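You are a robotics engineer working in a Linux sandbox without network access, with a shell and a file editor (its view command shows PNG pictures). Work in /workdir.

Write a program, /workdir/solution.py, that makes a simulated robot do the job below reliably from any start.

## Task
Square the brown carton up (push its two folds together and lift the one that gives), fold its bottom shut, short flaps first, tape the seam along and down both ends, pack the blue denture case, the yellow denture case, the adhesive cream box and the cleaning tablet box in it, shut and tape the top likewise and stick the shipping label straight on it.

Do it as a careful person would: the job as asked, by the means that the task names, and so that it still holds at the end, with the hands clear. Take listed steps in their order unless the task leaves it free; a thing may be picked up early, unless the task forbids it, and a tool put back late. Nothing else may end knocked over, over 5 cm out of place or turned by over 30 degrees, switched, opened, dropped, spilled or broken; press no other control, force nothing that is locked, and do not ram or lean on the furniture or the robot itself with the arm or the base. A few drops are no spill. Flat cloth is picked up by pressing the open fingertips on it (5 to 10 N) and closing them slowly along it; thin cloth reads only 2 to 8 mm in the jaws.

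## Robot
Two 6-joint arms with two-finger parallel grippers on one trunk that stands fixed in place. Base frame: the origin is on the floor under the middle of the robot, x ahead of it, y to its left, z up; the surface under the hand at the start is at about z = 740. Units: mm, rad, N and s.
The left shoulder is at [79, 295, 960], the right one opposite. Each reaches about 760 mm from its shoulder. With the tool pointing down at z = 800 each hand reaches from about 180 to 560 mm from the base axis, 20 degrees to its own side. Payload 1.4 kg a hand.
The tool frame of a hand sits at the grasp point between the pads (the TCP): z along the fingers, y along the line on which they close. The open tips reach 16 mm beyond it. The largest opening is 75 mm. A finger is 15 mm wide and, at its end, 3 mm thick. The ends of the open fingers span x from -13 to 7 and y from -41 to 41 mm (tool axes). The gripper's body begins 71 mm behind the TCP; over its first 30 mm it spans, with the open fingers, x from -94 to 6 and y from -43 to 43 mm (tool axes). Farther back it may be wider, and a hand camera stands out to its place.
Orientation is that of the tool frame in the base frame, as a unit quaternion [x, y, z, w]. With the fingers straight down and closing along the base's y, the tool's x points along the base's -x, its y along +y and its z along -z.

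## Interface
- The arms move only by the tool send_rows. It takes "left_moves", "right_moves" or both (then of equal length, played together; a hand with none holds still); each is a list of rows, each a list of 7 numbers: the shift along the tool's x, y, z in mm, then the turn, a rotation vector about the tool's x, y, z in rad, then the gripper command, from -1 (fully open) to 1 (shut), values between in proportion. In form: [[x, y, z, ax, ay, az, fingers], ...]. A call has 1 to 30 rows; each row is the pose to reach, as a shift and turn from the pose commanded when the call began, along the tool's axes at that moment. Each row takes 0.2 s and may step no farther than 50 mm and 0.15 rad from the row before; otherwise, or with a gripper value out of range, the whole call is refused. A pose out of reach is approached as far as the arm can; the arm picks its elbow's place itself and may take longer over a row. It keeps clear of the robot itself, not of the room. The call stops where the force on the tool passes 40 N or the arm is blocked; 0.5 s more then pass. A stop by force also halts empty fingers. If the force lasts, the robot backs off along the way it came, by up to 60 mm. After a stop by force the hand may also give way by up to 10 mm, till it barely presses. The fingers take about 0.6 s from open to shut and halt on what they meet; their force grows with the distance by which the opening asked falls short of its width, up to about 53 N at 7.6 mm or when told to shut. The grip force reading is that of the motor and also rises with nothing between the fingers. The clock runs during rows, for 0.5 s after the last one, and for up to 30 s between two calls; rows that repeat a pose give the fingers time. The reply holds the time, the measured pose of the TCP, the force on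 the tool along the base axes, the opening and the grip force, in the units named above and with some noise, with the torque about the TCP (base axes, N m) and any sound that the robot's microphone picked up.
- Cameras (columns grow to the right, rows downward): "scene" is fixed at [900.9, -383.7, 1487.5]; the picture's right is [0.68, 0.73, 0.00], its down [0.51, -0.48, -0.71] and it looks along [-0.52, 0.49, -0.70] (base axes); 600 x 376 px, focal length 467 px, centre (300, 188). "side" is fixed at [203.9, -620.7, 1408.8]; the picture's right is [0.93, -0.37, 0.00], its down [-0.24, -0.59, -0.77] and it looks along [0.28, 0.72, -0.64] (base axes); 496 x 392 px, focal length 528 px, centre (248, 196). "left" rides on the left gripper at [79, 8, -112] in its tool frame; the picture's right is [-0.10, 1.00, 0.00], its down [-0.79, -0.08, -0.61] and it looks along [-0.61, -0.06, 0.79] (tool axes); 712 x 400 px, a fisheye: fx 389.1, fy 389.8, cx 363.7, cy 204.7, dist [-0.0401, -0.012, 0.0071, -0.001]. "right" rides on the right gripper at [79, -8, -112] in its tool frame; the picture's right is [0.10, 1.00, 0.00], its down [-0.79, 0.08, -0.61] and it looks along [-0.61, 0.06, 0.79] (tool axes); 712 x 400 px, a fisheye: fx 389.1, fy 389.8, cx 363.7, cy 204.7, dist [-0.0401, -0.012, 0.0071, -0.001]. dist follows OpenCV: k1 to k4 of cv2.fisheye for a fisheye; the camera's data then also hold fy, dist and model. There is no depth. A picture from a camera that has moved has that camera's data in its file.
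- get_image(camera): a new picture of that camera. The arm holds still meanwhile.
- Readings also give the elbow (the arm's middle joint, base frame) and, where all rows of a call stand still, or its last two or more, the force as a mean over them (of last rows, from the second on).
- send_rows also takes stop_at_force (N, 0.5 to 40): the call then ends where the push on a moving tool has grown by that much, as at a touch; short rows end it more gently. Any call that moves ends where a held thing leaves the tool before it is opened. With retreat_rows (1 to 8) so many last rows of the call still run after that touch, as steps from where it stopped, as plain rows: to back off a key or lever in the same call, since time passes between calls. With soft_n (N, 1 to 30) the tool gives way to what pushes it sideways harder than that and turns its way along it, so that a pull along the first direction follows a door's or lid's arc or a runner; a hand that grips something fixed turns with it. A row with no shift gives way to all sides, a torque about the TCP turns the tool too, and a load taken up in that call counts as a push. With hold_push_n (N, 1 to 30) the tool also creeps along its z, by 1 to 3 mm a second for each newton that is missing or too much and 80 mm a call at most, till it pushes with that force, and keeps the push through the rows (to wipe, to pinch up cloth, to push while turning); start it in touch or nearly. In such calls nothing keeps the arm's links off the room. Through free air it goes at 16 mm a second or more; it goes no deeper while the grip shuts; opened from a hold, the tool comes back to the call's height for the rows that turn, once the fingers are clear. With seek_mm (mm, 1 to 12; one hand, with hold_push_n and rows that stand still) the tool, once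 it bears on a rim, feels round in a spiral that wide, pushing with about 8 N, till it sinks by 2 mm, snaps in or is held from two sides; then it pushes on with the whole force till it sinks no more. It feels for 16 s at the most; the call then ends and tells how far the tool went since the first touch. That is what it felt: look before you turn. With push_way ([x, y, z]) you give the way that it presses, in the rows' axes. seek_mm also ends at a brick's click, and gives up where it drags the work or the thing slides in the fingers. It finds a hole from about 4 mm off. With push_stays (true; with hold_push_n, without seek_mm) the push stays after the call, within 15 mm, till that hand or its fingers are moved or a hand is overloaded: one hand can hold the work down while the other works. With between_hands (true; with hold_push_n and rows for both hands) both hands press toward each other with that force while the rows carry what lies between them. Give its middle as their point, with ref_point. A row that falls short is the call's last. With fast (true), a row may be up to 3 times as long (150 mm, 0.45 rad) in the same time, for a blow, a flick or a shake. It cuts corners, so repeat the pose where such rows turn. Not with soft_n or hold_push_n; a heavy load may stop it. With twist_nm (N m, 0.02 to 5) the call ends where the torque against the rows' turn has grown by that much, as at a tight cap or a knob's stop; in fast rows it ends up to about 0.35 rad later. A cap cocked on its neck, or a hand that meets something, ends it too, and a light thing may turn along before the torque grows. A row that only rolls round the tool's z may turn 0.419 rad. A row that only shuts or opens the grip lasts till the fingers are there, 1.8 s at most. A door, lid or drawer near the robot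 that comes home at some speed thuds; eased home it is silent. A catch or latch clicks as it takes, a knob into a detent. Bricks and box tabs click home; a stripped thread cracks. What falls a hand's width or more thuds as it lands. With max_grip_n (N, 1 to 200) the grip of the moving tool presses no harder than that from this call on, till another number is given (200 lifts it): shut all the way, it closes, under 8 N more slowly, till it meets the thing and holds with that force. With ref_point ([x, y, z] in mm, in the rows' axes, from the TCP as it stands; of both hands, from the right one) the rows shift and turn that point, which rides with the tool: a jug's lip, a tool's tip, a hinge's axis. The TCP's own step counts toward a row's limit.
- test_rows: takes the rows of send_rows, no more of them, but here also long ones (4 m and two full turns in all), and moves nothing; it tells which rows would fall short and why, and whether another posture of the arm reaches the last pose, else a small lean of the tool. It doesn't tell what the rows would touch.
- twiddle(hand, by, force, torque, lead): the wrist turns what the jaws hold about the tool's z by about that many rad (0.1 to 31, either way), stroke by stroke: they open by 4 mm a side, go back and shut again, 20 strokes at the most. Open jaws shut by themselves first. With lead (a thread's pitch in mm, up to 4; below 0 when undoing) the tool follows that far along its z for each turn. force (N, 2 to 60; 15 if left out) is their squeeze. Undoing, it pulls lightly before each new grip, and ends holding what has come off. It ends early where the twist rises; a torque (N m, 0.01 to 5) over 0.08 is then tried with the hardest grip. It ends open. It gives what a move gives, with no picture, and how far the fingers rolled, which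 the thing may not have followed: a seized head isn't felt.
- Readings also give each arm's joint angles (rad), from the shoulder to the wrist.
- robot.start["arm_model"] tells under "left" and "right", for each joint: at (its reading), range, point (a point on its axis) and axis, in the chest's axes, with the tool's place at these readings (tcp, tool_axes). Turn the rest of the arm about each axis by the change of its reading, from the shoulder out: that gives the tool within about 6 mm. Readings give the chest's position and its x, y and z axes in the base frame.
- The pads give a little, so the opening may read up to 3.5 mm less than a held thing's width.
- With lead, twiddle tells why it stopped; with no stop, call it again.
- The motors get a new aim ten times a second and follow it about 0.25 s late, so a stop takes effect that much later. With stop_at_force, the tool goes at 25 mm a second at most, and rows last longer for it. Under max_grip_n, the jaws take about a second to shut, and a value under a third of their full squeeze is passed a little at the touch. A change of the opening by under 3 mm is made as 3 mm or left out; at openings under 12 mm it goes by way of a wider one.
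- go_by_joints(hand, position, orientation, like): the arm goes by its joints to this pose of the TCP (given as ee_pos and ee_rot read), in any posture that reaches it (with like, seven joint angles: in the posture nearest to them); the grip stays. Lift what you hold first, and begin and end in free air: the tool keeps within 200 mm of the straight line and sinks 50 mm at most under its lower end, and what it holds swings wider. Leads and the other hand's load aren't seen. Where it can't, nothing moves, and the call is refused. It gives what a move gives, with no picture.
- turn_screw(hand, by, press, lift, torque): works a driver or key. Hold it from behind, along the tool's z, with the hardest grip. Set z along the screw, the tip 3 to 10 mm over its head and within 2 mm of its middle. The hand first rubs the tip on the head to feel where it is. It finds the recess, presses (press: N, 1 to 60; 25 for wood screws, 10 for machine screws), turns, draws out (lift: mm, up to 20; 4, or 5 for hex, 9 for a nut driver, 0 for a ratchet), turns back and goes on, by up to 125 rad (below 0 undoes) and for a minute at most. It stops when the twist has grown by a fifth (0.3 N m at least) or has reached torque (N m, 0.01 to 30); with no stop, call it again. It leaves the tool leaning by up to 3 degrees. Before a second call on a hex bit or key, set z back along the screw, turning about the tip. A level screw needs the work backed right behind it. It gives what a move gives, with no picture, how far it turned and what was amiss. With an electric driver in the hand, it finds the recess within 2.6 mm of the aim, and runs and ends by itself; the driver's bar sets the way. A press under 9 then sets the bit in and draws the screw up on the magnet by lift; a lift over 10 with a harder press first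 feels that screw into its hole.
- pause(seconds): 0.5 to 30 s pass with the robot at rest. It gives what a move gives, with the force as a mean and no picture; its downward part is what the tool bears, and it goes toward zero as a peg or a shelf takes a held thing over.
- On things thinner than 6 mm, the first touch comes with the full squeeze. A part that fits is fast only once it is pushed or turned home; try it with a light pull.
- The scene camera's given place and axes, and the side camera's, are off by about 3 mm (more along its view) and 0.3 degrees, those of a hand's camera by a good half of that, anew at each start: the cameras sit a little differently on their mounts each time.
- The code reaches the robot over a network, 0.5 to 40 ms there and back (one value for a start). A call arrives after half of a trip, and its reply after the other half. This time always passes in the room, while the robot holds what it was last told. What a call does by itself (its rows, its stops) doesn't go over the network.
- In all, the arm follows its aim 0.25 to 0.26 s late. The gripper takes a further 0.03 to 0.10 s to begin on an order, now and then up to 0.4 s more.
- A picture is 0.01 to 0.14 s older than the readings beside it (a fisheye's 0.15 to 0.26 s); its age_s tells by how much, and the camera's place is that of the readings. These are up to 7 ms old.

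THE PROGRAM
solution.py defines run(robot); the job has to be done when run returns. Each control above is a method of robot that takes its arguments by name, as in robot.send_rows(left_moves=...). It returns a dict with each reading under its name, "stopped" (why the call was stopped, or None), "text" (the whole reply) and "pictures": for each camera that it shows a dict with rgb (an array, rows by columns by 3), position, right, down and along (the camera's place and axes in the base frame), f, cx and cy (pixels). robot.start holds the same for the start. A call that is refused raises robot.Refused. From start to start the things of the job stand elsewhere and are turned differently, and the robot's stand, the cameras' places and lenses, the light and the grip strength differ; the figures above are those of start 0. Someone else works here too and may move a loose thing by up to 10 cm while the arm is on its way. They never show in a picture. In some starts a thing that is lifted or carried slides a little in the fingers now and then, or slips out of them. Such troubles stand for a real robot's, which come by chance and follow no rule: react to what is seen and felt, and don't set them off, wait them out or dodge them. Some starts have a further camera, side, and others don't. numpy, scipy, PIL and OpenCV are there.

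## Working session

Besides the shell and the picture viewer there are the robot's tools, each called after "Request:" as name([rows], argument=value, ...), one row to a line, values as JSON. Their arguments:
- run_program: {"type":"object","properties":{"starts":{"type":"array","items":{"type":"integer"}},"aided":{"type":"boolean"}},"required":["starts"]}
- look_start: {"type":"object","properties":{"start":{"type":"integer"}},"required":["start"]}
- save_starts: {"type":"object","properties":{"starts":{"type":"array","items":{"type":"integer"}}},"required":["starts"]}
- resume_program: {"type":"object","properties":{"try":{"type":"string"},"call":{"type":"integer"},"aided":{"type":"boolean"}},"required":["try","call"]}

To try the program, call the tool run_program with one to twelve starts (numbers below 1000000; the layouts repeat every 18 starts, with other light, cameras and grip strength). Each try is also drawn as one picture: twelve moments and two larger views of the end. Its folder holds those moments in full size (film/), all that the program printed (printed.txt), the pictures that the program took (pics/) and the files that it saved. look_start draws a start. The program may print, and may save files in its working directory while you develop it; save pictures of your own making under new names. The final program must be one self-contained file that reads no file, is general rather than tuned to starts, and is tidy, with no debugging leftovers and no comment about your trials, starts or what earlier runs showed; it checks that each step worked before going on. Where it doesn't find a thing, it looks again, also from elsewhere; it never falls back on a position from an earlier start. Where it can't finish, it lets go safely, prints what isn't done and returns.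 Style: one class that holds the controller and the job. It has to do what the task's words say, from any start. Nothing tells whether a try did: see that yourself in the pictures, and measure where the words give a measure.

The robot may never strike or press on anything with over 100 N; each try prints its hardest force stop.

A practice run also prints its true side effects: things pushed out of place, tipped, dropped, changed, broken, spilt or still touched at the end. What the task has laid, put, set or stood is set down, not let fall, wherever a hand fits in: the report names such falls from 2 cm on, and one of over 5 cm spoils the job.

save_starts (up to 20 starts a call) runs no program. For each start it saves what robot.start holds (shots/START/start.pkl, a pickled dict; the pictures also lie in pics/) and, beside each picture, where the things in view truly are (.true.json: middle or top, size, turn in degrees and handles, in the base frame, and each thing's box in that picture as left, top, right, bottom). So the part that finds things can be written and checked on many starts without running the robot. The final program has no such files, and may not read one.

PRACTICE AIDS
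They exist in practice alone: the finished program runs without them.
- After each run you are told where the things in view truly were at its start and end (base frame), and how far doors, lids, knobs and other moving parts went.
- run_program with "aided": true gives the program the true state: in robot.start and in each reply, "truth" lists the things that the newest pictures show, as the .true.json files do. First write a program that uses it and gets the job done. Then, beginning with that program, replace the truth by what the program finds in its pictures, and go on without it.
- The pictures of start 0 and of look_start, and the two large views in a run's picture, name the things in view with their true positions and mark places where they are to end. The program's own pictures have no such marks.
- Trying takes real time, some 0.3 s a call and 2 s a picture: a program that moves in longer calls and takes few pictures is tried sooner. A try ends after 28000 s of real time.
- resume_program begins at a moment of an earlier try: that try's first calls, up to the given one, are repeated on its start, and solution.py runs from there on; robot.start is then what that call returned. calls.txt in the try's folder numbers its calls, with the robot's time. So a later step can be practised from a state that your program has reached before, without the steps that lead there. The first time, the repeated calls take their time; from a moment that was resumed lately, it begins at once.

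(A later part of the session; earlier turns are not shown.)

Request:
run_program(starts=[102,91,103,107,93,138,108,112,114,122,124,115], aided=true)

```text
start 102: the program ran to its end; ended at 881 s after 551 calls; force stops 0; side effects: none; picture: runs/091_start102/film.png
truly, at the start (base frame, mm): brown carton middle [288.0, 381.0, 742.0], turned -59.0 degrees; blue denture case middle [419.0, 524.0, 758.0], turned -60.0 degrees; brown carton inside top [252.0, 359.0, 813.0], turned -59.0 degrees; yellow denture case middle [497.0, 419.0, 758.0], turned -50.0 degrees; adhesive cream box middle [444.0, 98.0, 752.0], turned -81.0 degrees; cleaning tablet box middle [572.0, 327.0, 757.0], turned 71.0 degrees; shipping label middle [563.0, 124.0, 815.0], turned -70.0 degrees; red tape gun middle [197.0, 561.0, 769.0], turned 45.0 degrees; brown carton left wall middle [275.0, 402.0, 748.0], turned to 2.0 degrees (shut 90.0, open 0.0); brown carton left bottom flap middle [206.0, 361.0, 748.0], turned to 0.0 degrees (shut 90.0, open 0.0); brown carton left top flap middle [343.0, 444.0, 748.0], turned to 0.0 degrees (shut 90.0, open 0.0); brown carton front bottom flap middle [216.0, 337.0, 742.0], turned to 0.0 degrees (shut 90.0, open 0.0); brown carton front top flap middle [359.0, 424.0, 742.0], turned to 0.0 degrees (shut 90.0, open 0.0); door lever middle [-189.0, 413.0, 1021.0], turned to -0.0 degrees (shut 0.0, open 40.0); brown carton back wall middle [360.0, 261.0, 751.0], turned to 178.0 degrees (shut 90.0, open 0.0); brown carton back bottom flap middle [289.0, 218.0, 751.0], turned to 0.0 degrees (shut 90.0, open 0.0)
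truly, at the end (base frame, mm): brown carton middle [310.0, 271.0, 859.0], turned -150.0 degrees; blue denture case middle [420.0, 524.0, 758.0], turned -62.0 degrees; brown carton inside top [345.0, 209.0, 901.0], turned -150.0 degrees; yellow denture case middle [497.0, 419.0, 758.0], turned -50.0 degrees; adhesive cream box middle [444.0, 98.0, 752.0], turned -81.0 degrees; cleaning tablet box middle [572.0, 327.0, 757.0], turned 71.0 degrees; shipping label middle [563.0, 124.0, 815.0], turned -70.0 degrees; brown carton right bottom flap middle [292.0, 178.0, 903.0], turned to 90.0 degrees (shut 90.0, open 0.0); red tape gun middle [204.0, 570.0, 769.0], turned 46.0 degrees; brown carton front bottom flap middle [328.0, 240.0, 907.0], turned to 90.3 degrees (shut 90.0, open 0.0); brown carton right wall middle [261.0, 160.0, 859.0], turned to 89.8 degrees (shut 90.0, open 0.0); brown carton back bottom flap middle [363.0, 177.0, 907.0], turned to 90.0 degrees (shut 90.0, open 0.0); brown carton left bottom flap middle [398.0, 239.0, 903.0], turned to 90.0 degrees (shut 90.0, open 0.0); brown carton right top flap middle [261.0, 161.0, 779.0], turned to -0.0 degrees (shut 90.0, open 0.0); brown carton back wall middle [381.0, 146.0, 859.0], turned to 90.2 degrees (shut 90.0, open 0.0); brown carton front top flap middle [310.0, 271.0, 775.0], turned to 0.8 degrees (shut 90.0, open 0.0)
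truly, parts that move: brown carton left wall turns from 90 (shut) to 0 (open) degrees: 2 at the start, 2 to 135 on the way, 89.8 at the end; brown carton left bottom flap turns from 90 (shut) to 0 (open) degrees: 0 at the start, 0 to 127.1 on the way, 90 at the end; brown carton left top flap turns from 90 (shut) to 0 (open) degrees: 0 at the start, 0 to 0 on the way, 0 at the end; brown carton front bottom flap turns from 90 (shut) to 0 (open) degrees: 0 at the start, -41.2 to 90.4 on the way, 90.3 at the end; brown carton front top flap turns from 90 (shut) to 0 (open) degrees: 0 at the start, -4.6 to 1.9 on the way, 0.8 at the end; door lever turns from 0 (shut) to 40 (open) degrees: -0 at the start, -0 to -0 on the way, -0 at the end; brown carton back wall turns from 90 (shut) to 0 (open) degrees: 178 at the start, 45 to 178 on the way, 90.2 at the end; brown carton back bottom flap turns from 90 (shut) to 0 (open) degrees: 0 at the start, -40.5 to 90 on the way, 90 at the end
Not done, as the left arm is stopped on its way: turning it over, packing it, shutting and taping its top, sticking the label on

start 91: the program did not end by itself; ended at 570 s after 344 calls; force stops 0; side effects: pk carton front bottom is still touched; pk gun is still touched; pk carton back bottom is still touched; picture: runs/091_start91/film.png
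truly, at the start (base frame, mm): blue denture case middle [654.0, 243.0, 758.0], turned -100.0 degrees; brown carton inside top [388.0, 163.0, 813.0], turned -74.0 degrees; yellow denture case middle [638.0, 110.0, 758.0], turned -86.0 degrees; adhesive cream box middle [358.0, -191.0, 752.0], turned -176.0 degrees; cleaning tablet box middle [685.0, -70.0, 757.0], turned 149.0 degrees; shipping label middle [636.0, -207.0, 815.0], turned -104.0 degrees; brown carton left bottom flap middle [344.0, 177.0, 748.0], turned to 0.0 degrees (shut 90.0, open 0.0); brown carton front bottom flap middle [348.0, 152.0, 742.0], turned to 0.0 degrees (shut 90.0, open 0.0); brown carton left wall middle [421.0, 199.0, 748.0], turned to 2.0 degrees (shut 90.0, open 0.0); brown carton left top flap middle [498.0, 220.0, 748.0], turned to 0.0 degrees (shut 90.0, open 0.0); brown carton front top flap middle [509.0, 197.0, 742.0], turned to 0.0 degrees (shut 90.0, open 0.0); brown carton back bottom flap middle [385.0, 17.0, 751.0], turned to 0.0 degrees (shut 90.0, open 0.0); brown carton back wall middle [466.0, 40.0, 751.0], turned to 178.0 degrees (shut 90.0, open 0.0); brown carton right bottom flap middle [396.0, -6.0, 744.0], turned to -0.0 degrees (shut 90.0, open 0.0); brown carton right wall middle [473.0, 15.0, 744.0], turned to 2.0 degrees (shut 90.0, open 0.0); red tape gun middle [545.0, 378.0, 769.0], turned -2.0 degrees
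truly, at the end (base frame, mm): brown carton middle [385.0, 87.0, 859.0], turned -160.0 degrees; blue denture case middle [654.0, 243.0, 758.0], turned -100.0 degrees; brown carton inside top [409.0, 19.0, 900.0], turned -160.0 degrees; yellow denture case middle [638.0, 110.0, 758.0], turned -86.0 degrees; adhesive cream box middle [358.0, -191.0, 752.0], turned -176.0 degrees; cleaning tablet box middle [685.0, -70.0, 757.0], turned 149.0 degrees; shipping label middle [636.0, -207.0, 815.0], turned -104.0 degrees; brown carton front bottom flap middle [397.0, 53.0, 907.0], turned to 90.3 degrees (shut 90.0, open 0.0); brown carton left bottom flap middle [467.0, 40.0, 902.0], turned to 90.0 degrees (shut 90.0, open 0.0); brown carton back bottom flap middle [421.0, -15.0, 909.0], turned to 85.7 degrees (shut 90.0, open 0.0); red tape gun middle [409.0, 371.0, 836.0], turned -44.0 degrees; brown carton right bottom flap middle [352.0, -2.0, 902.0], turned to 90.0 degrees (shut 90.0, open 0.0); brown carton left wall middle [500.0, 52.0, 858.0], turned to 89.7 degrees (shut 90.0, open 0.0); brown carton back wall middle [433.0, -48.0, 858.0], turned to 90.3 degrees (shut 90.0, open 0.0); brown carton right wall middle [318.0, -13.0, 858.0], turned to 89.7 degrees (shut 90.0, open 0.0); brown carton left top flap middle [500.0, 52.0, 778.0], turned to -0.0 degrees (shut 90.0, open 0.0)
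truly, parts that move: brown carton left bottom flap turns from 90 (shut) to 0 (open) degrees: 0 at the start, 0 to 125.2 on the way, 90 at the end; brown carton front bottom flap turns from 90 (shut) to 0 (open) degrees: 0 at the start, -40.7 to 90.3 on the way, 90.3 at the end; brown carton left wall turns from 90 (shut) to 0 (open) degrees: 2 at the start, 2 to 135 on the way, 89.7 at the end; brown carton left top flap turns from 90 (shut) to 0 (open) degrees: 0 at the start, 0 to 0 on the way, -0 at the end; brown carton front top flap turns from 90 (shut) to 0 (open) degrees: 0 at the start, -0.9 to 1.8 on the way, -0.9 at the end; brown carton back bottom flap turns from 90 (shut) to 0 (open) degrees: 0 at the start, -40.1 to 85.9 on the way, 85.7 at the end; brown carton back wall turns from 90 (shut) to 0 (open) degrees: 178 at the start, 45 to 178 on the way, 90.3 at the end; brown carton right bottom flap turns from 90 (shut) to 0 (open) degrees: -0 at the start, -0 to 132.1 on the way, 90 at the end

start 103: the program ran to its end; ended at 1903 s after 1218 calls; force stops 0; side effects: none; picture: runs/091_start103/film.png
truly, at the start (base frame, mm): brown carton middle [405.0, 175.0, 742.0], turned -82.0 degrees; blue denture case middle [607.0, 268.0, 758.0], turned -48.0 degrees; brown carton inside top [363.0, 169.0, 813.0], turned -82.0 degrees; yellow denture case middle [635.0, 147.0, 758.0], turned -91.0 degrees; adhesive cream box middle [548.0, -145.0, 752.0], turned 93.0 degrees; cleaning tablet box middle [643.0, 51.0, 757.0], turned 2.0 degrees; shipping label middle [632.0, -140.0, 815.0], turned -106.0 degrees; brown carton left bottom flap middle [322.0, 189.0, 748.0], turned to 0.0 degrees (shut 90.0, open 0.0);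 brown carton left wall middle [401.0, 200.0, 748.0], turned to 2.0 degrees (shut 90.0, open 0.0); brown carton front bottom flap middle [322.0, 164.0, 742.0], turned to 0.0 degrees (shut 90.0, open 0.0); brown carton left top flap middle [480.0, 211.0, 748.0], turned to 0.0 degrees (shut 90.0, open 0.0); brown carton front top flap middle [488.0, 186.0, 742.0], turned to 0.0 degrees (shut 90.0, open 0.0); red tape gun middle [504.0, 452.0, 769.0], turned 8.0 degrees; brown carton back bottom flap middle [340.0, 25.0, 751.0], turned to 0.0 degrees (shut 90.0, open 0.0); brown carton back wall middle [424.0, 36.0, 751.0], turned to 178.0 degrees (shut 90.0, open 0.0); brown carton right bottom flap middle [348.0, 1.0, 744.0], turned to -0.0 degrees (shut 90.0, open 0.0)
truly, at the end (base frame, mm): brown carton middle [391.0, 118.0, 790.0], turned 25.0 degrees; shipping label middle [420.0, 51.0, 840.0], turned -65.0 degrees; brown carton front top flap middle [406.0, 86.0, 838.0], turned to 90.2 degrees (shut 90.0, open 0.0); brown carton right top flap middle [477.0, 79.0, 834.0], turned to 89.9 degrees (shut 90.0, open 0.0); red tape gun middle [506.0, 453.0, 769.0], turned 8.0 degrees; brown carton right wall middle [510.0, 94.0, 790.0], turned to 89.9 degrees (shut 90.0, open 0.0); brown carton left top flap middle [366.0, 27.0, 834.0], turned to 89.9 degrees (shut 90.0, open 0.0); brown carton back top flap middle [437.0, 21.0, 838.0], turned to 90.0 degrees (shut 90.0, open 0.0); brown carton left wall middle [334.0, 12.0, 790.0], turned to 89.9 degrees (shut 90.0, open 0.0); brown carton back wall middle [452.0, -12.0, 790.0], turned to 90.1 degrees (shut 90.0, open 0.0); door lever middle [92.0, 557.0, 1021.0], turned to -0.0 degrees (shut 0.0, open 40.0);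 carton leaflet middle [802.0, 237.0, 873.0], turned -88.0 degrees
truly, parts that move: brown carton left bottom flap turns from 90 (shut) to 0 (open) degrees: 0 at the start, 0 to 124.2 on the way, 89.6 at the end; brown carton left wall turns from 90 (shut) to 0 (open) degrees: 2 at the start, 2 to 135 on the way, 89.9 at the end; brown carton front bottom flap turns from 90 (shut) to 0 (open) degrees: 0 at the start, -40.6 to 90.3 on the way, 89.8 at the end; brown carton left top flap turns from 90 (shut) to 0 (open) degrees: 0 at the start, 0 to 111.3 on the way, 89.9 at the end; brown carton front top flap turns from 90 (shut) to 0 (open) degrees: 0 at the start, -40.4 to 90.3 on the way, 90.2 at the end; brown carton back bottom flap turns from 90 (shut) to 0 (open) degrees: 0 at the start, -40 to 89.9 on the way, 89.9 at the end; brown carton back wall turns from 90 (shut) to 0 (open) degrees: 178 at the start, 45 to 178 on the way, 90.1 at the end; brown carton right bottom flap turns from 90 (shut) to 0 (open) degrees: -0 at the start, -0 to 126.1 on the way, 89.7 at the end

start 107: the program ran to its end; ended at 1597 s after 1038 calls; force stops 0; side effects: none; picture: runs/091_start107/film.png
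truly, at the start (base frame, mm): blue denture case middle [625.0, 80.0, 758.0], turned -92.0 degrees; brown carton inside top [392.0, 59.0, 813.0], turned -104.0 degrees; yellow denture case middle [598.0, -28.0, 758.0], turned -99.0 degrees; adhesive cream box middle [460.0, -283.0, 752.0], turned 50.0 degrees; cleaning tablet box middle [593.0, -128.0, 757.0], turned -82.0 degrees; shipping label middle [568.0, -305.0, 815.0], turned -94.0 degrees; brown carton left bottom flap middle [362.0, 93.0, 748.0], turned to 0.0 degrees (shut 90.0, open 0.0); brown carton front bottom flap middle [352.0, 69.0, 742.0], turned to 0.0 degrees (shut 90.0, open 0.0); brown carton back bottom flap middle [318.0, -67.0, 751.0], turned to 0.0 degrees (shut 90.0, open 0.0); brown carton left wall middle [439.0, 73.0, 748.0], turned to 2.0 degrees (shut 90.0, open 0.0); brown carton right bottom flap middle [316.0, -92.0, 744.0], turned to -0.0 degrees (shut 90.0, open 0.0); brown carton back wall middle [400.0, -87.0, 751.0], turned to 178.0 degrees (shut 90.0, open 0.0); brown carton right wall middle [394.0, -111.0, 744.0], turned to 2.0 degrees (shut 90.0, open 0.0); brown carton left top flap middle [517.0, 54.0, 748.0], turned to 0.0 degrees (shut 90.0, open 0.0); brown carton front top flap middle [515.0, 29.0, 742.0], turned to 0.0 degrees (shut 90.0, open 0.0); brown carton back top flap middle [481.0, -107.0, 751.0], turned to 0.0 degrees (shut 90.0, open 0.0)
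truly, at the end (base frame, mm): brown carton middle [388.0, -4.0, 790.0], turned 19.0 degrees; shipping label middle [412.0, -73.0, 840.0], turned -72.0 degrees; brown carton front top flap middle [400.0, -38.0, 838.0], turned to 90.2 degrees (shut 90.0, open 0.0); brown carton right top flap middle [470.0, -52.0, 834.0], turned to 89.9 degrees (shut 90.0, open 0.0); brown carton left top flap middle [355.0, -92.0, 834.0], turned to 89.9 degrees (shut 90.0, open 0.0); red tape gun middle [476.0, 263.0, 769.0], turned -1.0 degrees; brown carton back top flap middle [425.0, -106.0, 838.0], turned to 90.0 degrees (shut 90.0, open 0.0); brown carton right wall middle [504.0, -40.0, 790.0], turned to 89.5 degrees (shut 90.0, open 0.0); brown carton left wall middle [321.0, -104.0, 790.0], turned to 89.5 degrees (shut 90.0, open 0.0); door lever middle [127.0, 467.0, 1021.0], turned to -0.0 degrees (shut 0.0, open 40.0); brown carton back wall middle [436.0, -140.0, 790.0], turned to 90.5 degrees (shut 90.0, open 0.0); carton leaflet middle [770.0, 32.0, 873.0], turned -95.0 degrees
truly, parts that move: brown carton left bottom flap turns from 90 (shut) to 0 (open) degrees: 0 at the start, 0 to 125.5 on the way, 89.7 at the end; brown carton front bottom flap turns from 90 (shut) to 0 (open) degrees: 0 at the start, -40.9 to 90.4 on the way, 90 at the end; brown carton back bottom flap turns from 90 (shut) to 0 (open) degrees: 0 at the start, -41.4 to 90.1 on the way, 90 at the end; brown carton left wall turns from 90 (shut) to 0 (open) degrees: 2 at the start, 2 to 135 on the way, 89.5 at the end; brown carton right bottom flap turns from 90 (shut) to 0 (open) degrees: -0 at the start, -0 to 123.1 on the way, 89.7 at the end; brown carton back wall turns from 90 (shut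) to 0 (open) degrees: 178 at the start, 45 to 178 on the way, 90.5 at the end; brown carton right wall turns from 90 (shut) to 0 (open) degrees: 2 at the start, 2 to 135 on the way, 89.5 at the end; brown carton left top flap turns from 90 (shut) to 0 (open) degrees: 0 at the start, 0 to 111.3 on the way, 89.9 at the end

start 93: the program ran to its end; ended at 1610 s after 1081 calls; force stops 0; side effects: none; picture: runs/091_start93/film.png
truly, at the start (base frame, mm): brown carton middle [347.0, 216.0, 742.0], turned -76.0 degrees; blue denture case middle [545.0, 272.0, 758.0], turned -75.0 degrees; brown carton inside top [306.0, 206.0, 813.0], turned -76.0 degrees; yellow denture case middle [557.0, 115.0, 758.0], turned -71.0 degrees; adhesive cream box middle [379.0, -65.0, 752.0], turned 47.0 degrees; cleaning tablet box middle [660.0, -66.0, 757.0], turned 113.0 degrees; shipping label middle [522.0, -109.0, 815.0], turned -85.0 degrees; brown carton left wall middle [340.0, 241.0, 748.0], turned to 2.0 degrees (shut 90.0, open 0.0); brown carton left top flap middle [418.0, 260.0, 748.0], turned to 0.0 degrees (shut 90.0, open 0.0); brown carton left bottom flap middle [263.0, 221.0, 748.0], turned to 0.0 degrees (shut 90.0, open 0.0); brown carton front top flap middle [428.0, 237.0, 742.0], turned to 0.0 degrees (shut 90.0, open 0.0); brown carton front bottom flap middle [265.0, 196.0, 742.0], turned to 0.0 degrees (shut 90.0, open 0.0); red tape gun middle [420.0, 433.0, 769.0], turned 4.0 degrees; brown carton back wall middle [381.0, 81.0, 751.0], turned to 178.0 degrees (shut 90.0, open 0.0); brown carton back top flap middle [462.0, 101.0, 751.0], turned to 0.0 degrees (shut 90.0, open 0.0); brown carton back bottom flap middle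 [299.0, 60.0, 751.0], turned to 0.0 degrees (shut 90.0, open 0.0)
truly, at the end (base frame, mm): brown carton middle [372.0, 83.0, 790.0], turned 25.0 degrees; shipping label middle [401.0, 17.0, 840.0], turned -65.0 degrees; red tape gun middle [437.0, 436.0, 769.0], turned 5.0 degrees; brown carton front top flap middle [387.0, 51.0, 838.0], turned to 90.3 degrees (shut 90.0, open 0.0); brown carton right top flap middle [459.0, 44.0, 834.0], turned to 89.9 degrees (shut 90.0, open 0.0); brown carton left top flap middle [347.0, -7.0, 834.0], turned to 89.9 degrees (shut 90.0, open 0.0); brown carton right wall middle [491.0, 59.0, 790.0], turned to 89.0 degrees (shut 90.0, open 0.0); brown carton back top flap middle [419.0, -14.0, 838.0], turned to 90.3 degrees (shut 90.0, open 0.0); brown carton left wall middle [315.0, -22.0, 790.0], turned to 89.0 degrees (shut 90.0, open 0.0); door lever middle [-7.0, 556.0, 1021.0], turned to -0.0 degrees (shut 0.0, open 40.0); brown carton back wall middle [434.0, -46.0, 790.0], turned to 91.0 degrees (shut 90.0, open 0.0); carton leaflet middle [719.0, 262.0, 873.0], turned -81.0 degrees
truly, parts that move: brown carton left wall turns from 90 (shut) to 0 (open) degrees: 2 at the start, 2 to 135 on the way, 89 at the end; brown carton left top flap turns from 90 (shut) to 0 (open) degrees: 0 at the start, 0 to 121.4 on the way, 89.9 at the end; brown carton left bottom flap turns from 90 (shut) to 0 (open) degrees: 0 at the start, 0 to 124.2 on the way, 89.7 at the end; brown carton front top flap turns from 90 (shut) to 0 (open) degrees: 0 at the start, -40 to 90.3 on the way, 90.3 at the end; brown carton front bottom flap turns from 90 (shut) to 0 (open) degrees: 0 at the start, -40.9 to 90.3 on the way, 90.1 at the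 end; brown carton back wall turns from 90 (shut) to 0 (open) degrees: 178 at the start, 45 to 178 on the way, 91 at the end; brown carton back top flap turns from 90 (shut) to 0 (open) degrees: 0 at the start, -40.3 to 90.3 on the way, 90.3 at the end; brown carton back bottom flap turns from 90 (shut) to 0 (open) degrees: 0 at the start, -40.2 to 90.2 on the way, 90 at the end

start 138: the program ran to its end; ended at 906 s after 554 calls; force stops 1, the hardest at 40 N; side effects: none; picture: runs/091_start138/film.png
truly, at the start (base frame, mm): brown carton middle [288.0, 381.0, 742.0], turned -59.0 degrees; blue denture case middle [419.0, 524.0, 758.0], turned -60.0 degrees; brown carton inside top [252.0, 359.0, 813.0], turned -59.0 degrees; yellow denture case middle [497.0, 419.0, 758.0], turned -50.0 degrees; adhesive cream box middle [444.0, 98.0, 752.0], turned -81.0 degrees; cleaning tablet box middle [572.0, 327.0, 757.0], turned 71.0 degrees; shipping label middle [563.0, 124.0, 815.0], turned -70.0 degrees; red tape gun middle [197.0, 561.0, 769.0], turned 45.0 degrees; brown carton right bottom flap middle [305.0, 198.0, 744.0], turned to -0.0 degrees (shut 90.0, open 0.0); brown carton back bottom flap middle [289.0, 218.0, 751.0], turned to 0.0 degrees (shut 90.0, open 0.0); brown carton left wall middle [275.0, 402.0, 748.0], turned to 2.0 degrees (shut 90.0, open 0.0); brown carton left bottom flap middle [206.0, 361.0, 748.0], turned to 0.0 degrees (shut 90.0, open 0.0); brown carton left top flap middle [343.0, 444.0, 748.0], turned to 0.0 degrees (shut 90.0, open 0.0); brown carton right wall middle [374.0, 240.0, 744.0], turned to 2.0 degrees (shut 90.0, open 0.0); brown carton front bottom flap middle [216.0, 337.0,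 742.0], turned to 0.0 degrees (shut 90.0, open 0.0); brown carton back wall middle [360.0, 261.0, 751.0], turned to 178.0 degrees (shut 90.0, open 0.0)
truly, at the end (base frame, mm): brown carton middle [316.0, 267.0, 859.0], turned -148.0 degrees; blue denture case middle [419.0, 524.0, 758.0], turned -60.0 degrees; brown carton inside top [354.0, 206.0, 901.0], turned -148.0 degrees; yellow denture case middle [497.0, 419.0, 758.0], turned -50.0 degrees; adhesive cream box middle [444.0, 98.0, 752.0], turned -81.0 degrees; cleaning tablet box middle [572.0, 327.0, 757.0], turned 71.0 degrees; shipping label middle [563.0, 124.0, 815.0], turned -70.0 degrees; brown carton front bottom flap middle [335.0, 237.0, 907.0], turned to 90.3 degrees (shut 90.0, open 0.0); brown carton right bottom flap middle [302.0, 174.0, 903.0], turned to 90.0 degrees (shut 90.0, open 0.0); red tape gun middle [204.0, 573.0, 769.0], turned 47.0 degrees; brown carton right wall middle [271.0, 155.0, 859.0], turned to 89.7 degrees (shut 90.0, open 0.0); brown carton back bottom flap middle [373.0, 175.0, 908.0], turned to 89.3 degrees (shut 90.0, open 0.0); brown carton left bottom flap middle [406.0, 238.0, 903.0], turned to 90.0 degrees (shut 90.0, open 0.0); brown carton front top flap middle [317.0, 267.0, 775.0], turned to 1.1 degrees (shut 90.0, open 0.0); brown carton right top flap middle [272.0, 156.0, 779.0], turned to 0.7 degrees (shut 90.0, open 0.0); brown carton left wall middle [436.0, 257.0, 859.0], turned to 89.7 degrees (shut 90.0, open 0.0)
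truly, parts that move: brown carton right bottom flap turns from 90 (shut) to 0 (open) degrees: -0 at the start, -0 to 130.5 on the way, 90 at the end; brown carton back bottom flap turns from 90 (shut) to 0 (open) degrees: 0 at the start, -40.3 to 89.3 on the way, 89.3 at the end; brown carton left wall turns from 90 (shut) to 0 (open) degrees: 2 at the start, 2 to 135 on the way, 89.7 at the end; brown carton left bottom flap turns from 90 (shut) to 0 (open) degrees: 0 at the start, 0 to 122.7 on the way, 90 at the end; brown carton left top flap turns from 90 (shut) to 0 (open) degrees: 0 at the start, 0 to 0 on the way, 0 at the end; brown carton right wall turns from 90 (shut) to 0 (open) degrees: 2 at the start, 2 to 135 on the way, 89.7 at the end; brown carton front bottom flap turns from 90 (shut) to 0 (open) degrees: 0 at the start, -41.3 to 90.4 on the way, 90.3 at the end; brown carton back wall turns from 90 (shut) to 0 (open) degrees: 178 at the start, 45 to 178 on the way, 90.3 at the end
Not done, as the left arm is stopped on its way: turning it over, packing it, shutting and taping its top, sticking the label on

start 108: the program ran to its end; ended at 1682 s after 1124 calls; force stops 0; side effects: none; picture: runs/091_start108/film.png
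truly, at the start (base frame, mm): blue denture case middle [627.0, 194.0, 758.0], turned 95.0 degrees; brown carton inside top [423.0, 158.0, 813.0], turned -91.0 degrees; yellow denture case middle [643.0, 62.0, 758.0], turned -94.0 degrees; adhesive cream box middle [455.0, -221.0, 752.0], turned 178.0 degrees; cleaning tablet box middle [374.0, -121.0, 757.0], turned -22.0 degrees; shipping label middle [571.0, -196.0, 815.0], turned -91.0 degrees; brown carton left bottom flap middle [386.0, 184.0, 748.0], turned to 0.0 degrees (shut 90.0, open 0.0); brown carton front bottom flap middle [381.0, 159.0, 742.0], turned to 0.0 degrees (shut 90.0, open 0.0); brown carton back bottom flap middle [378.0, 19.0, 751.0], turned to 0.0 degrees (shut 90.0, open 0.0); brown carton left wall middle [466.0, 182.0, 748.0], turned to 2.0 degrees (shut 90.0, open 0.0); brown carton back wall middle [462.0, 17.0, 751.0], turned to 178.0 degrees (shut 90.0, open 0.0); brown carton right wall middle [461.0, -9.0, 744.0], turned to 2.0 degrees (shut 90.0, open 0.0); brown carton left top flap middle [546.0, 180.0, 748.0], turned to 0.0 degrees (shut 90.0, open 0.0); brown carton front top flap middle [549.0, 154.0, 742.0], turned to 0.0 degrees (shut 90.0, open 0.0); brown carton back top flap middle [545.0, 15.0, 751.0], turned to 0.0 degrees (shut 90.0, open 0.0); brown carton right top flap middle [541.0, -10.0, 744.0], turned to -0.0 degrees (shut 90.0, open 0.0)
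truly, at the end (base frame, mm): brown carton middle [393.0, 107.0, 790.0], turned 26.0 degrees; shipping label middle [422.0, 40.0, 840.0], turned -63.0 degrees; brown carton front top flap middle [409.0, 75.0, 838.0], turned to 90.2 degrees (shut 90.0, open 0.0); brown carton right top flap middle [480.0, 69.0, 834.0], turned to 89.9 degrees (shut 90.0, open 0.0); brown carton right wall middle [512.0, 85.0, 790.0], turned to 89.8 degrees (shut 90.0, open 0.0); brown carton back top flap middle [440.0, 10.0, 838.0], turned to 89.7 degrees (shut 90.0, open 0.0); red tape gun middle [521.0, 369.0, 769.0], turned 3.0 degrees; brown carton left top flap middle [369.0, 16.0, 834.0], turned to 89.9 degrees (shut 90.0, open 0.0); brown carton back wall middle [456.0, -22.0, 790.0], turned to 90.2 degrees (shut 90.0, open 0.0); brown carton left wall middle [337.0, 0.0, 790.0], turned to 89.8 degrees (shut 90.0, open 0.0); door lever middle [117.0, 522.0, 1021.0], turned to -0.0 degrees (shut 0.0, open 40.0); carton leaflet middle [794.0, 148.0, 873.0], turned -91.0 degrees
truly, parts that move: brown carton left bottom flap turns from 90 (shut) to 0 (open) degrees: 0 at the start, 0 to 129.4 on the way, 89.7 at the end; brown carton front bottom flap turns from 90 (shut) to 0 (open) degrees: 0 at the start, -40.3 to 90.4 on the way, 90.1 at the end; brown carton back bottom flap turns from 90 (shut) to 0 (open) degrees: 0 at the start, -40.9 to 90 on the way, 90 at the end; brown carton left wall turns from 90 (shut) to 0 (open) degrees: 2 at the start, 2 to 135 on the way, 89.8 at the end; brown carton back wall turns from 90 (shut) to 0 (open) degrees: 178 at the start, 45 to 178 on the way, 90.2 at the end; brown carton right wall turns from 90 (shut) to 0 (open) degrees: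 2 at the start, 2 to 135 on the way, 89.8 at the end; brown carton left top flap turns from 90 (shut) to 0 (open) degrees: 0 at the start, 0 to 132.4 on the way, 89.9 at the end; brown carton front top flap turns from 90 (shut) to 0 (open) degrees: 0 at the start, -40.5 to 90.4 on the way, 90.2 at the end

start 112: the program ran to its end; ended at 1693 s after 1082 calls; force stops 0; side effects: none; picture: runs/091_start112/film.png
truly, at the start (base frame, mm): blue denture case middle [664.0, 164.0, 758.0], turned -92.0 degrees; brown carton inside top [444.0, 134.0, 813.0], turned -96.0 degrees; yellow denture case middle [639.0, -38.0, 758.0], turned 8.0 degrees; adhesive cream box middle [388.0, -142.0, 752.0], turned 152.0 degrees; cleaning tablet box middle [672.0, -154.0, 757.0], turned 167.0 degrees; shipping label middle [536.0, -253.0, 815.0], turned -99.0 degrees; brown carton left bottom flap middle [409.0, 163.0, 748.0], turned to 0.0 degrees (shut 90.0, open 0.0); brown carton front bottom flap middle [403.0, 138.0, 742.0], turned to 0.0 degrees (shut 90.0, open 0.0); brown carton back bottom flap middle [389.0, -1.0, 751.0], turned to 0.0 degrees (shut 90.0, open 0.0); brown carton right bottom flap middle [391.0, -26.0, 744.0], turned to -0.0 degrees (shut 90.0, open 0.0); brown carton left wall middle [488.0, 155.0, 748.0], turned to 2.0 degrees (shut 90.0, open 0.0); brown carton back wall middle [473.0, -9.0, 751.0], turned to 178.0 degrees (shut 90.0, open 0.0); brown carton right wall middle [470.0, -34.0, 744.0], turned to 2.0 degrees (shut 90.0, open 0.0); brown carton left top flap middle [568.0, 147.0, 748.0], turned to 0.0 degrees (shut 90.0, open 0.0); brown carton front top flap middle [570.0, 122.0, 742.0], turned to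 0.0 degrees (shut 90.0, open 0.0); brown carton back top flap middle [556.0, -17.0, 751.0], turned to 0.0 degrees (shut 90.0, open 0.0)
truly, at the end (base frame, mm): brown carton middle [426.0, 70.0, 790.0], turned 15.0 degrees; shipping label middle [446.0, -2.0, 840.0], turned -75.0 degrees; brown carton front top flap middle [436.0, 36.0, 838.0], turned to 90.2 degrees (shut 90.0, open 0.0); brown carton right top flap middle [505.0, 18.0, 834.0], turned to 89.9 degrees (shut 90.0, open 0.0); brown carton right wall middle [539.0, 27.0, 790.0], turned to 89.9 degrees (shut 90.0, open 0.0); brown carton back top flap middle [455.0, -34.0, 838.0], turned to 89.9 degrees (shut 90.0, open 0.0); brown carton left top flap middle [387.0, -15.0, 834.0], turned to 89.9 degrees (shut 90.0, open 0.0); red tape gun middle [568.0, 315.0, 769.0], turned -4.0 degrees; brown carton back wall middle [465.0, -68.0, 790.0], turned to 90.1 degrees (shut 90.0, open 0.0); brown carton left wall middle [352.0, -25.0, 790.0], turned to 89.9 degrees (shut 90.0, open 0.0); door lever middle [161.0, 495.0, 1021.0], turned to -0.0 degrees (shut 0.0, open 40.0); carton leaflet middle [833.0, 108.0, 873.0], turned -91.0 degrees; label feeder middle [562.0, -257.0, 777.0], turned -99.0 degrees
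truly, parts that move: brown carton left bottom flap turns from 90 (shut) to 0 (open) degrees: 0 at the start, 0 to 123 on the way, 89.7 at the end; brown carton front bottom flap turns from 90 (shut) to 0 (open) degrees: 0 at the start, -41 to 90.3 on the way, 90.1 at the end; brown carton back bottom flap turns from 90 (shut) to 0 (open) degrees: 0 at the start, -40.3 to 90 on the way, 90 at the end; brown carton right bottom flap turns from 90 (shut) to 0 (open) degrees: -0 at the start, -0 to 122.3 on the way, 89.7 at the end; brown carton left wall turns from 90 (shut) to 0 (open) degrees: 2 at the start, 2 to 135 on the way, 89.9 at the end; brown carton back wall turns from 90 (shut) to 0 (open) degrees: 178 at the start, 45 to 178 on the way, 90.1 at the end; brown carton right wall turns from 90 (shut) to 0 (open) degrees: 2 at the start, 2 to 135 on the way, 89.9 at the end; brown carton left top flap turns from 90 (shut) to 0 (open) degrees: 0 at the start, 0 to 125.4 on the way, 89.9 at the end

start 114: the program ran to its end; ended at 1535 s after 1032 calls; force stops 0; side effects: none; picture: runs/091_start114/film.png
truly, at the start (base frame, mm): brown carton middle [369.0, 263.0, 742.0], turned -93.0 degrees; blue denture case middle [552.0, 335.0, 758.0], turned -96.0 degrees; brown carton inside top [327.0, 265.0, 813.0], turned -93.0 degrees; yellow denture case middle [540.0, 86.0, 758.0], turned -99.0 degrees; adhesive cream box middle [329.0, -118.0, 752.0], turned 128.0 degrees; cleaning tablet box middle [440.0, -116.0, 757.0], turned -7.0 degrees; shipping label middle [540.0, -62.0, 815.0], turned -80.0 degrees; brown carton left wall middle [370.0, 288.0, 748.0], turned to 2.0 degrees (shut 90.0, open 0.0); brown carton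 left bottom flap middle [290.0, 293.0, 748.0], turned to 0.0 degrees (shut 90.0, open 0.0); red tape gun middle [382.0, 508.0, 769.0], turned 8.0 degrees; brown carton left top flap middle [450.0, 283.0, 748.0], turned to 0.0 degrees (shut 90.0, open 0.0); brown carton front bottom flap middle [285.0, 268.0, 742.0], turned to 0.0 degrees (shut 90.0, open 0.0); brown carton front top flap middle [452.0, 258.0, 742.0], turned to 0.0 degrees (shut 90.0, open 0.0); brown carton back wall middle [360.0, 123.0, 751.0], turned to 178.0 degrees (shut 90.0, open 0.0); brown carton back bottom flap middle [277.0, 128.0, 751.0], turned to 0.0 degrees (shut 90.0, open 0.0); brown carton back top flap middle [444.0, 118.0, 751.0], turned to 0.0 degrees (shut 90.0, open 0.0)
truly, at the end (base frame, mm): brown carton middle [364.0, 130.0, 790.0], turned 28.0 degrees; shipping label middle [400.0, 69.0, 840.0], turned -62.0 degrees; red tape gun middle [383.0, 510.0, 769.0], turned 7.0 degrees; brown carton front top flap middle [380.0, 98.0, 838.0], turned to 90.3 degrees (shut 90.0, open 0.0); brown carton right top flap middle [452.0, 95.0, 834.0], turned to 89.9 degrees (shut 90.0, open 0.0); brown carton left top flap middle [344.0, 38.0, 834.0], turned to 89.9 degrees (shut 90.0, open 0.0); door lever middle [9.0, 619.0, 1021.0], turned to -0.0 degrees (shut 0.0, open 40.0); brown carton back top flap middle [416.0, 35.0, 838.0], turned to 90.2 degrees (shut 90.0, open 0.0); brown carton right wall middle [484.0, 112.0, 790.0], turned to 89.2 degrees (shut 90.0, open 0.0); brown carton left wall middle [312.0, 21.0, 790.0], turned to 89.2 degrees (shut 90.0, open 0.0); brown carton back wall middle [432.0, 3.0, 790.0], turned to 90.8 degrees (shut 90.0, open 0.0); carton leaflet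 middle [712.0, 315.0, 873.0], turned -87.0 degrees
truly, parts that move: brown carton left wall turns from 90 (shut) to 0 (open) degrees: 2 at the start, 2 to 135 on the way, 89.2 at the end; brown carton left bottom flap turns from 90 (shut) to 0 (open) degrees: 0 at the start, 0 to 122.2 on the way, 89.7 at the end; brown carton left top flap turns from 90 (shut) to 0 (open) degrees: 0 at the start, 0 to 125.5 on the way, 89.9 at the end; brown carton front bottom flap turns from 90 (shut) to 0 (open) degrees: 0 at the start, -40.9 to 90.4 on the way, 90 at the end; brown carton front top flap turns from 90 (shut) to 0 (open) degrees: 0 at the start, -40.7 to 90.3 on the way, 90.3 at the end; brown carton back wall turns from 90 (shut) to 0 (open) degrees: 178 at the start, 45 to 178 on the way, 90.8 at the end; brown carton back bottom flap turns from 90 (shut) to 0 (open) degrees: 0 at the start, -40.7 to 90 on the way, 90 at the end; brown carton back top flap turns from 90 (shut) to 0 (open) degrees: 0 at the start, -40.4 to 90.3 on the way, 90.2 at the end

start 122: the program ran to its end; ended at 1972 s after 1384 calls; force stops 0; side effects: pk label is still touched; pk label does not stay where it was left; picture: runs/091_start122/film.png
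truly, at the start (base frame, mm): blue denture case middle [584.0, 205.0, 758.0], turned -77.0 degrees; brown carton inside top [361.0, 161.0, 813.0], turned -85.0 degrees; yellow denture case middle [605.0, 84.0, 758.0], turned -87.0 degrees; adhesive cream box middle [483.0, -221.0, 752.0], turned -49.0 degrees; cleaning tablet box middle [604.0, -17.0, 757.0], turned 80.0 degrees; shipping label middle [601.0, -204.0, 815.0], turned -84.0 degrees; brown carton left wall middle [401.0, 190.0, 748.0], turned to 2.0 degrees (shut 90.0, open 0.0); brown carton left bottom flap middle [322.0, 183.0, 748.0], turned to 0.0 degrees (shut 90.0, open 0.0); brown carton front bottom flap middle [320.0, 158.0, 742.0], turned to 0.0 degrees (shut 90.0, open 0.0); brown carton left top flap middle [481.0, 196.0, 748.0], turned to 0.0 degrees (shut 90.0, open 0.0); red tape gun middle [464.0, 373.0, 769.0], turned 8.0 degrees; brown carton front top flap middle [487.0, 171.0, 742.0], turned to 0.0 degrees (shut 90.0, open 0.0); brown carton back bottom flap middle [331.0, 18.0, 751.0], turned to 0.0 degrees (shut 90.0, open 0.0); brown carton right bottom flap middle [337.0, -6.0, 744.0], turned to -0.0 degrees (shut 90.0, open 0.0); brown carton right wall middle [417.0, 0.0, 744.0], turned to 2.0 degrees (shut 90.0, open 0.0); brown carton back wall middle [415.0, 25.0, 751.0], turned to 178.0 degrees (shut 90.0, open 0.0)
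truly, at the end (base frame, mm): brown carton middle [380.0, 104.0, 790.0], turned 22.0 degrees; shipping label middle [373.0, 231.0, 905.0], turned -29.0 degrees; brown carton front top flap middle [393.0, 71.0, 838.0], turned to 90.2 degrees (shut 90.0, open 0.0); brown carton right top flap middle [464.0, 61.0, 834.0], turned to 89.8 degrees (shut 90.0, open 0.0); red tape gun middle [475.0, 375.0, 769.0], turned 9.0 degrees; brown carton left top flap middle [350.0, 15.0, 834.0], turned to 89.8 degrees (shut 90.0, open 0.0); brown carton back top flap middle [421.0, 4.0, 838.0], turned to 89.6 degrees (shut 90.0, open 0.0); brown carton right wall middle [497.0, 74.0, 790.0], turned to 89.6 degrees (shut 90.0, open 0.0); brown carton left wall middle [317.0, 1.0, 790.0], turned to 89.6 degrees (shut 90.0, open 0.0); brown carton back wall middle [435.0, -29.0, 790.0], turned to 90.4 degrees (shut 90.0, open 0.0); door lever middle [45.0, 483.0, 1021.0], turned to -0.0 degrees (shut 0.0, open 40.0); carton leaflet middle [766.0, 204.0, 873.0], turned -83.0 degrees
truly, parts that move: brown carton left wall turns from 90 (shut) to 0 (open) degrees: 2 at the start, 2 to 135 on the way, 89.6 at the end; brown carton left bottom flap turns from 90 (shut) to 0 (open) degrees: 0 at the start, 0 to 124.4 on the way, 89.7 at the end; brown carton front bottom flap turns from 90 (shut) to 0 (open) degrees: 0 at the start, -41 to 90.3 on the way, 90 at the end; brown carton left top flap turns from 90 (shut) to 0 (open) degrees: 0 at the start, 0 to 127.6 on the way, 89.8 at the end; brown carton front top flap turns from 90 (shut) to 0 (open) degrees: 0 at the start, -40.8 to 90.3 on the way, 90.2 at the end; brown carton back bottom flap turns from 90 (shut) to 0 (open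) degrees: 0 at the start, -40.5 to 90.2 on the way, 90 at the end; brown carton right bottom flap turns from 90 (shut) to 0 (open) degrees: -0 at the start, -0 to 125 on the way, 89.7 at the end; brown carton right wall turns from 90 (shut) to 0 (open) degrees: 2 at the start, 2 to 135 on the way, 89.6 at the end
Not done, as the label isn't straight on the carton: sticking the label on

start 124: the program ran to its end; ended at 1438 s after 988 calls; force stops 0; side effects: none; picture: runs/091_start124/film.png
truly, at the start (base frame, mm): blue denture case middle [597.0, 158.0, 758.0], turned 160.0 degrees; brown carton inside top [383.0, 145.0, 813.0], turned -97.0 degrees; yellow denture case middle [586.0, 47.0, 758.0], turned -73.0 degrees; adhesive cream box middle [305.0, -203.0, 752.0], turned -29.0 degrees; cleaning tablet box middle [580.0, -84.0, 757.0], turned -94.0 degrees; shipping label middle [499.0, -221.0, 815.0], turned -97.0 degrees; brown carton left bottom flap middle [349.0, 174.0, 748.0], turned to 0.0 degrees (shut 90.0, open 0.0); brown carton front bottom flap middle [342.0, 150.0, 742.0], turned to 0.0 degrees (shut 90.0, open 0.0); brown carton back bottom flap middle [326.0, 11.0, 751.0], turned to 0.0 degrees (shut 90.0, open 0.0); brown carton left wall middle [428.0, 165.0, 748.0], turned to 2.0 degrees (shut 90.0, open 0.0); brown carton back wall middle [409.0, 1.0, 751.0], turned to 178.0 degrees (shut 90.0, open 0.0); brown carton left top flap middle [507.0, 156.0, 748.0], turned to 0.0 degrees (shut 90.0, open 0.0); brown carton front top flap middle [508.0, 131.0, 742.0], turned to 0.0 degrees (shut 90.0, open 0.0); label feeder middle [525.0, -224.0, 777.0], turned -97.0 degrees; brown carton back top flap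 middle [492.0, -8.0, 751.0], turned to 0.0 degrees (shut 90.0, open 0.0); red tape gun middle [493.0, 346.0, 769.0], turned -2.0 degrees
truly, at the end (base frame, mm): brown carton middle [368.0, 92.0, 790.0], turned 23.0 degrees; shipping label middle [398.0, 29.0, 840.0], turned -67.0 degrees; brown carton front top flap middle [382.0, 59.0, 838.0], turned to 90.0 degrees (shut 90.0, open 0.0); brown carton right top flap middle [453.0, 50.0, 835.0], turned to 89.7 degrees (shut 90.0, open 0.0); brown carton right wall middle [486.0, 64.0, 790.0], turned to 89.6 degrees (shut 90.0, open 0.0); brown carton back top flap middle [412.0, -7.0, 838.0], turned to 90.0 degrees (shut 90.0, open 0.0); red tape gun middle [495.0, 345.0, 769.0], turned -2.0 degrees; brown carton left top flap middle [341.0, 2.0, 835.0], turned to 89.7 degrees (shut 90.0, open 0.0); brown carton back wall middle [426.0, -40.0, 790.0], turned to 90.4 degrees (shut 90.0, open 0.0); brown carton left wall middle [308.0, -12.0, 790.0], turned to 89.6 degrees (shut 90.0, open 0.0); door lever middle [112.0, 536.0, 1021.0], turned to -0.0 degrees (shut 0.0, open 40.0); carton leaflet middle [752.0, 102.0, 873.0], turned -97.0 degrees
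truly, parts that move: brown carton left bottom flap turns from 90 (shut) to 0 (open) degrees: 0 at the start, 0 to 127.7 on the way, 89.6 at the end; brown carton front bottom flap turns from 90 (shut) to 0 (open) degrees: 0 at the start, -41.5 to 90.3 on the way, 90 at the end; brown carton back bottom flap turns from 90 (shut) to 0 (open) degrees: 0 at the start, -40.2 to 89.7 on the way, 89.7 at the end; brown carton left wall turns from 90 (shut) to 0 (open) degrees: 2 at the start, 2 to 135 on the way, 89.6 at the end; brown carton back wall turns from 90 (shut) to 0 (open) degrees: 178 at the start, 45 to 178 on the way, 90.4 at the end; brown carton left top flap turns from 90 (shut) to 0 (open) degrees: 0 at the start, -0.1 to 123.4 on the way, 89.7 at the end; brown carton front top flap turns from 90 (shut) to 0 (open) degrees: 0 at the start, -41.7 to 90.3 on the way, 90 at the end; brown carton back top flap turns from 90 (shut) to 0 (open) degrees: 0 at the start, -39.5 to 90 on the way, 90 at the end

start 115: the program ran to its end; ended at 1715 s after 1120 calls; force stops 0; side effects: none; picture: runs/091_start115/film.png
truly, at the start (base frame, mm): blue denture case middle [660.0, 177.0, 758.0], turned 103.0 degrees; brown carton inside top [397.0, 88.0, 813.0], turned -77.0 degrees; yellow denture case middle [657.0, -69.0, 758.0], turned -80.0 degrees; adhesive cream box middle [512.0, -220.0, 752.0], turned -176.0 degrees; cleaning tablet box middle [394.0, -278.0, 757.0], turned -178.0 degrees; shipping label middle [666.0, -229.0, 815.0], turned -113.0 degrees; brown carton left bottom flap middle [355.0, 103.0, 748.0], turned to 0.0 degrees (shut 90.0, open 0.0); brown carton front bottom flap middle [357.0, 78.0, 742.0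], turned to 0.0 degrees (shut 90.0, open 0.0); brown carton left wall middle [432.0, 122.0, 748.0], turned to 2.0 degrees (shut 90.0, open 0.0); brown carton back bottom flap middle [388.0, -58.0, 751.0], turned to 0.0 degrees (shut 90.0, open 0.0); brown carton left top flap middle [510.0, 140.0, 748.0], turned to 0.0 degrees (shut 90.0, open 0.0); brown carton front top flap middle [520.0, 116.0, 742.0], turned to 0.0 degrees (shut 90.0, open 0.0); brown carton back wall middle [470.0, -39.0, 751.0], turned to 178.0 degrees (shut 90.0, open 0.0); brown carton right bottom flap middle [398.0, -82.0, 744.0], turned to -0.0 degrees (shut 90.0, open 0.0); brown carton right wall middle [476.0, -64.0, 744.0], turned to 2.0 degrees (shut 90.0, open 0.0); brown carton back top flap middle [552.0, -20.0, 751.0], turned to 0.0 degrees (shut 90.0, open 0.0)
truly, at the end (base frame, mm): brown carton middle [412.0, 49.0, 790.0], turned 18.0 degrees; shipping label middle [437.0, -20.0, 840.0], turned -72.0 degrees; brown carton front top flap middle [423.0, 15.0, 838.0], turned to 90.2 degrees (shut 90.0, open 0.0); red tape gun middle [523.0, 325.0, 769.0], turned 2.0 degrees; brown carton right top flap middle [493.0, 0.0, 834.0], turned to 89.9 degrees (shut 90.0, open 0.0); brown carton left top flap middle [377.0, -38.0, 834.0], turned to 89.9 degrees (shut 90.0, open 0.0); brown carton back top flap middle [447.0, -53.0, 838.0], turned to 90.1 degrees (shut 90.0, open 0.0); brown carton right wall middle [527.0, 12.0, 790.0], turned to 89.4 degrees (shut 90.0, open 0.0); brown carton left wall middle [343.0, -50.0, 790.0], turned to 89.4 degrees (shut 90.0, open 0.0); brown carton back wall middle [458.0, -87.0, 790.0], turned to 90.6 degrees (shut 90.0, open 0.0); door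 lever middle [148.0, 471.0, 1021.0], turned to -0.0 degrees (shut 0.0, open 40.0); carton leaflet middle [820.0, 106.0, 873.0], turned -92.0 degrees
truly, parts that move: brown carton left bottom flap turns from 90 (shut) to 0 (open) degrees: 0 at the start, 0 to 126.7 on the way, 89.7 at the end; brown carton front bottom flap turns from 90 (shut) to 0 (open) degrees: 0 at the start, -41 to 90.3 on the way, 90.1 at the end; brown carton left wall turns from 90 (shut) to 0 (open) degrees: 2 at the start, 2 to 135 on the way, 89.4 at the end; brown carton back bottom flap turns from 90 (shut) to 0 (open) degrees: 0 at the start, -40.5 to 90 on the way, 90 at the end; brown carton left top flap turns from 90 (shut) to 0 (open) degrees: 0 at the start, 0 to 121.7 on the way, 89.9 at the end; brown carton front top flap turns from 90 (shut) to 0 (open) degrees: 0 at the start, -40.4 to 90.3 on the way, 90.2 at the end; brown carton back wall turns from 90 (shut) to 0 (open) degrees: 178 at the start, 45 to 178 on the way, 90.6 at the end; brown carton right bottom flap turns from 90 (shut) to 0 (open) degrees: -0 at the start, -0 to 122.1 on the way, 89.7 at the end
```

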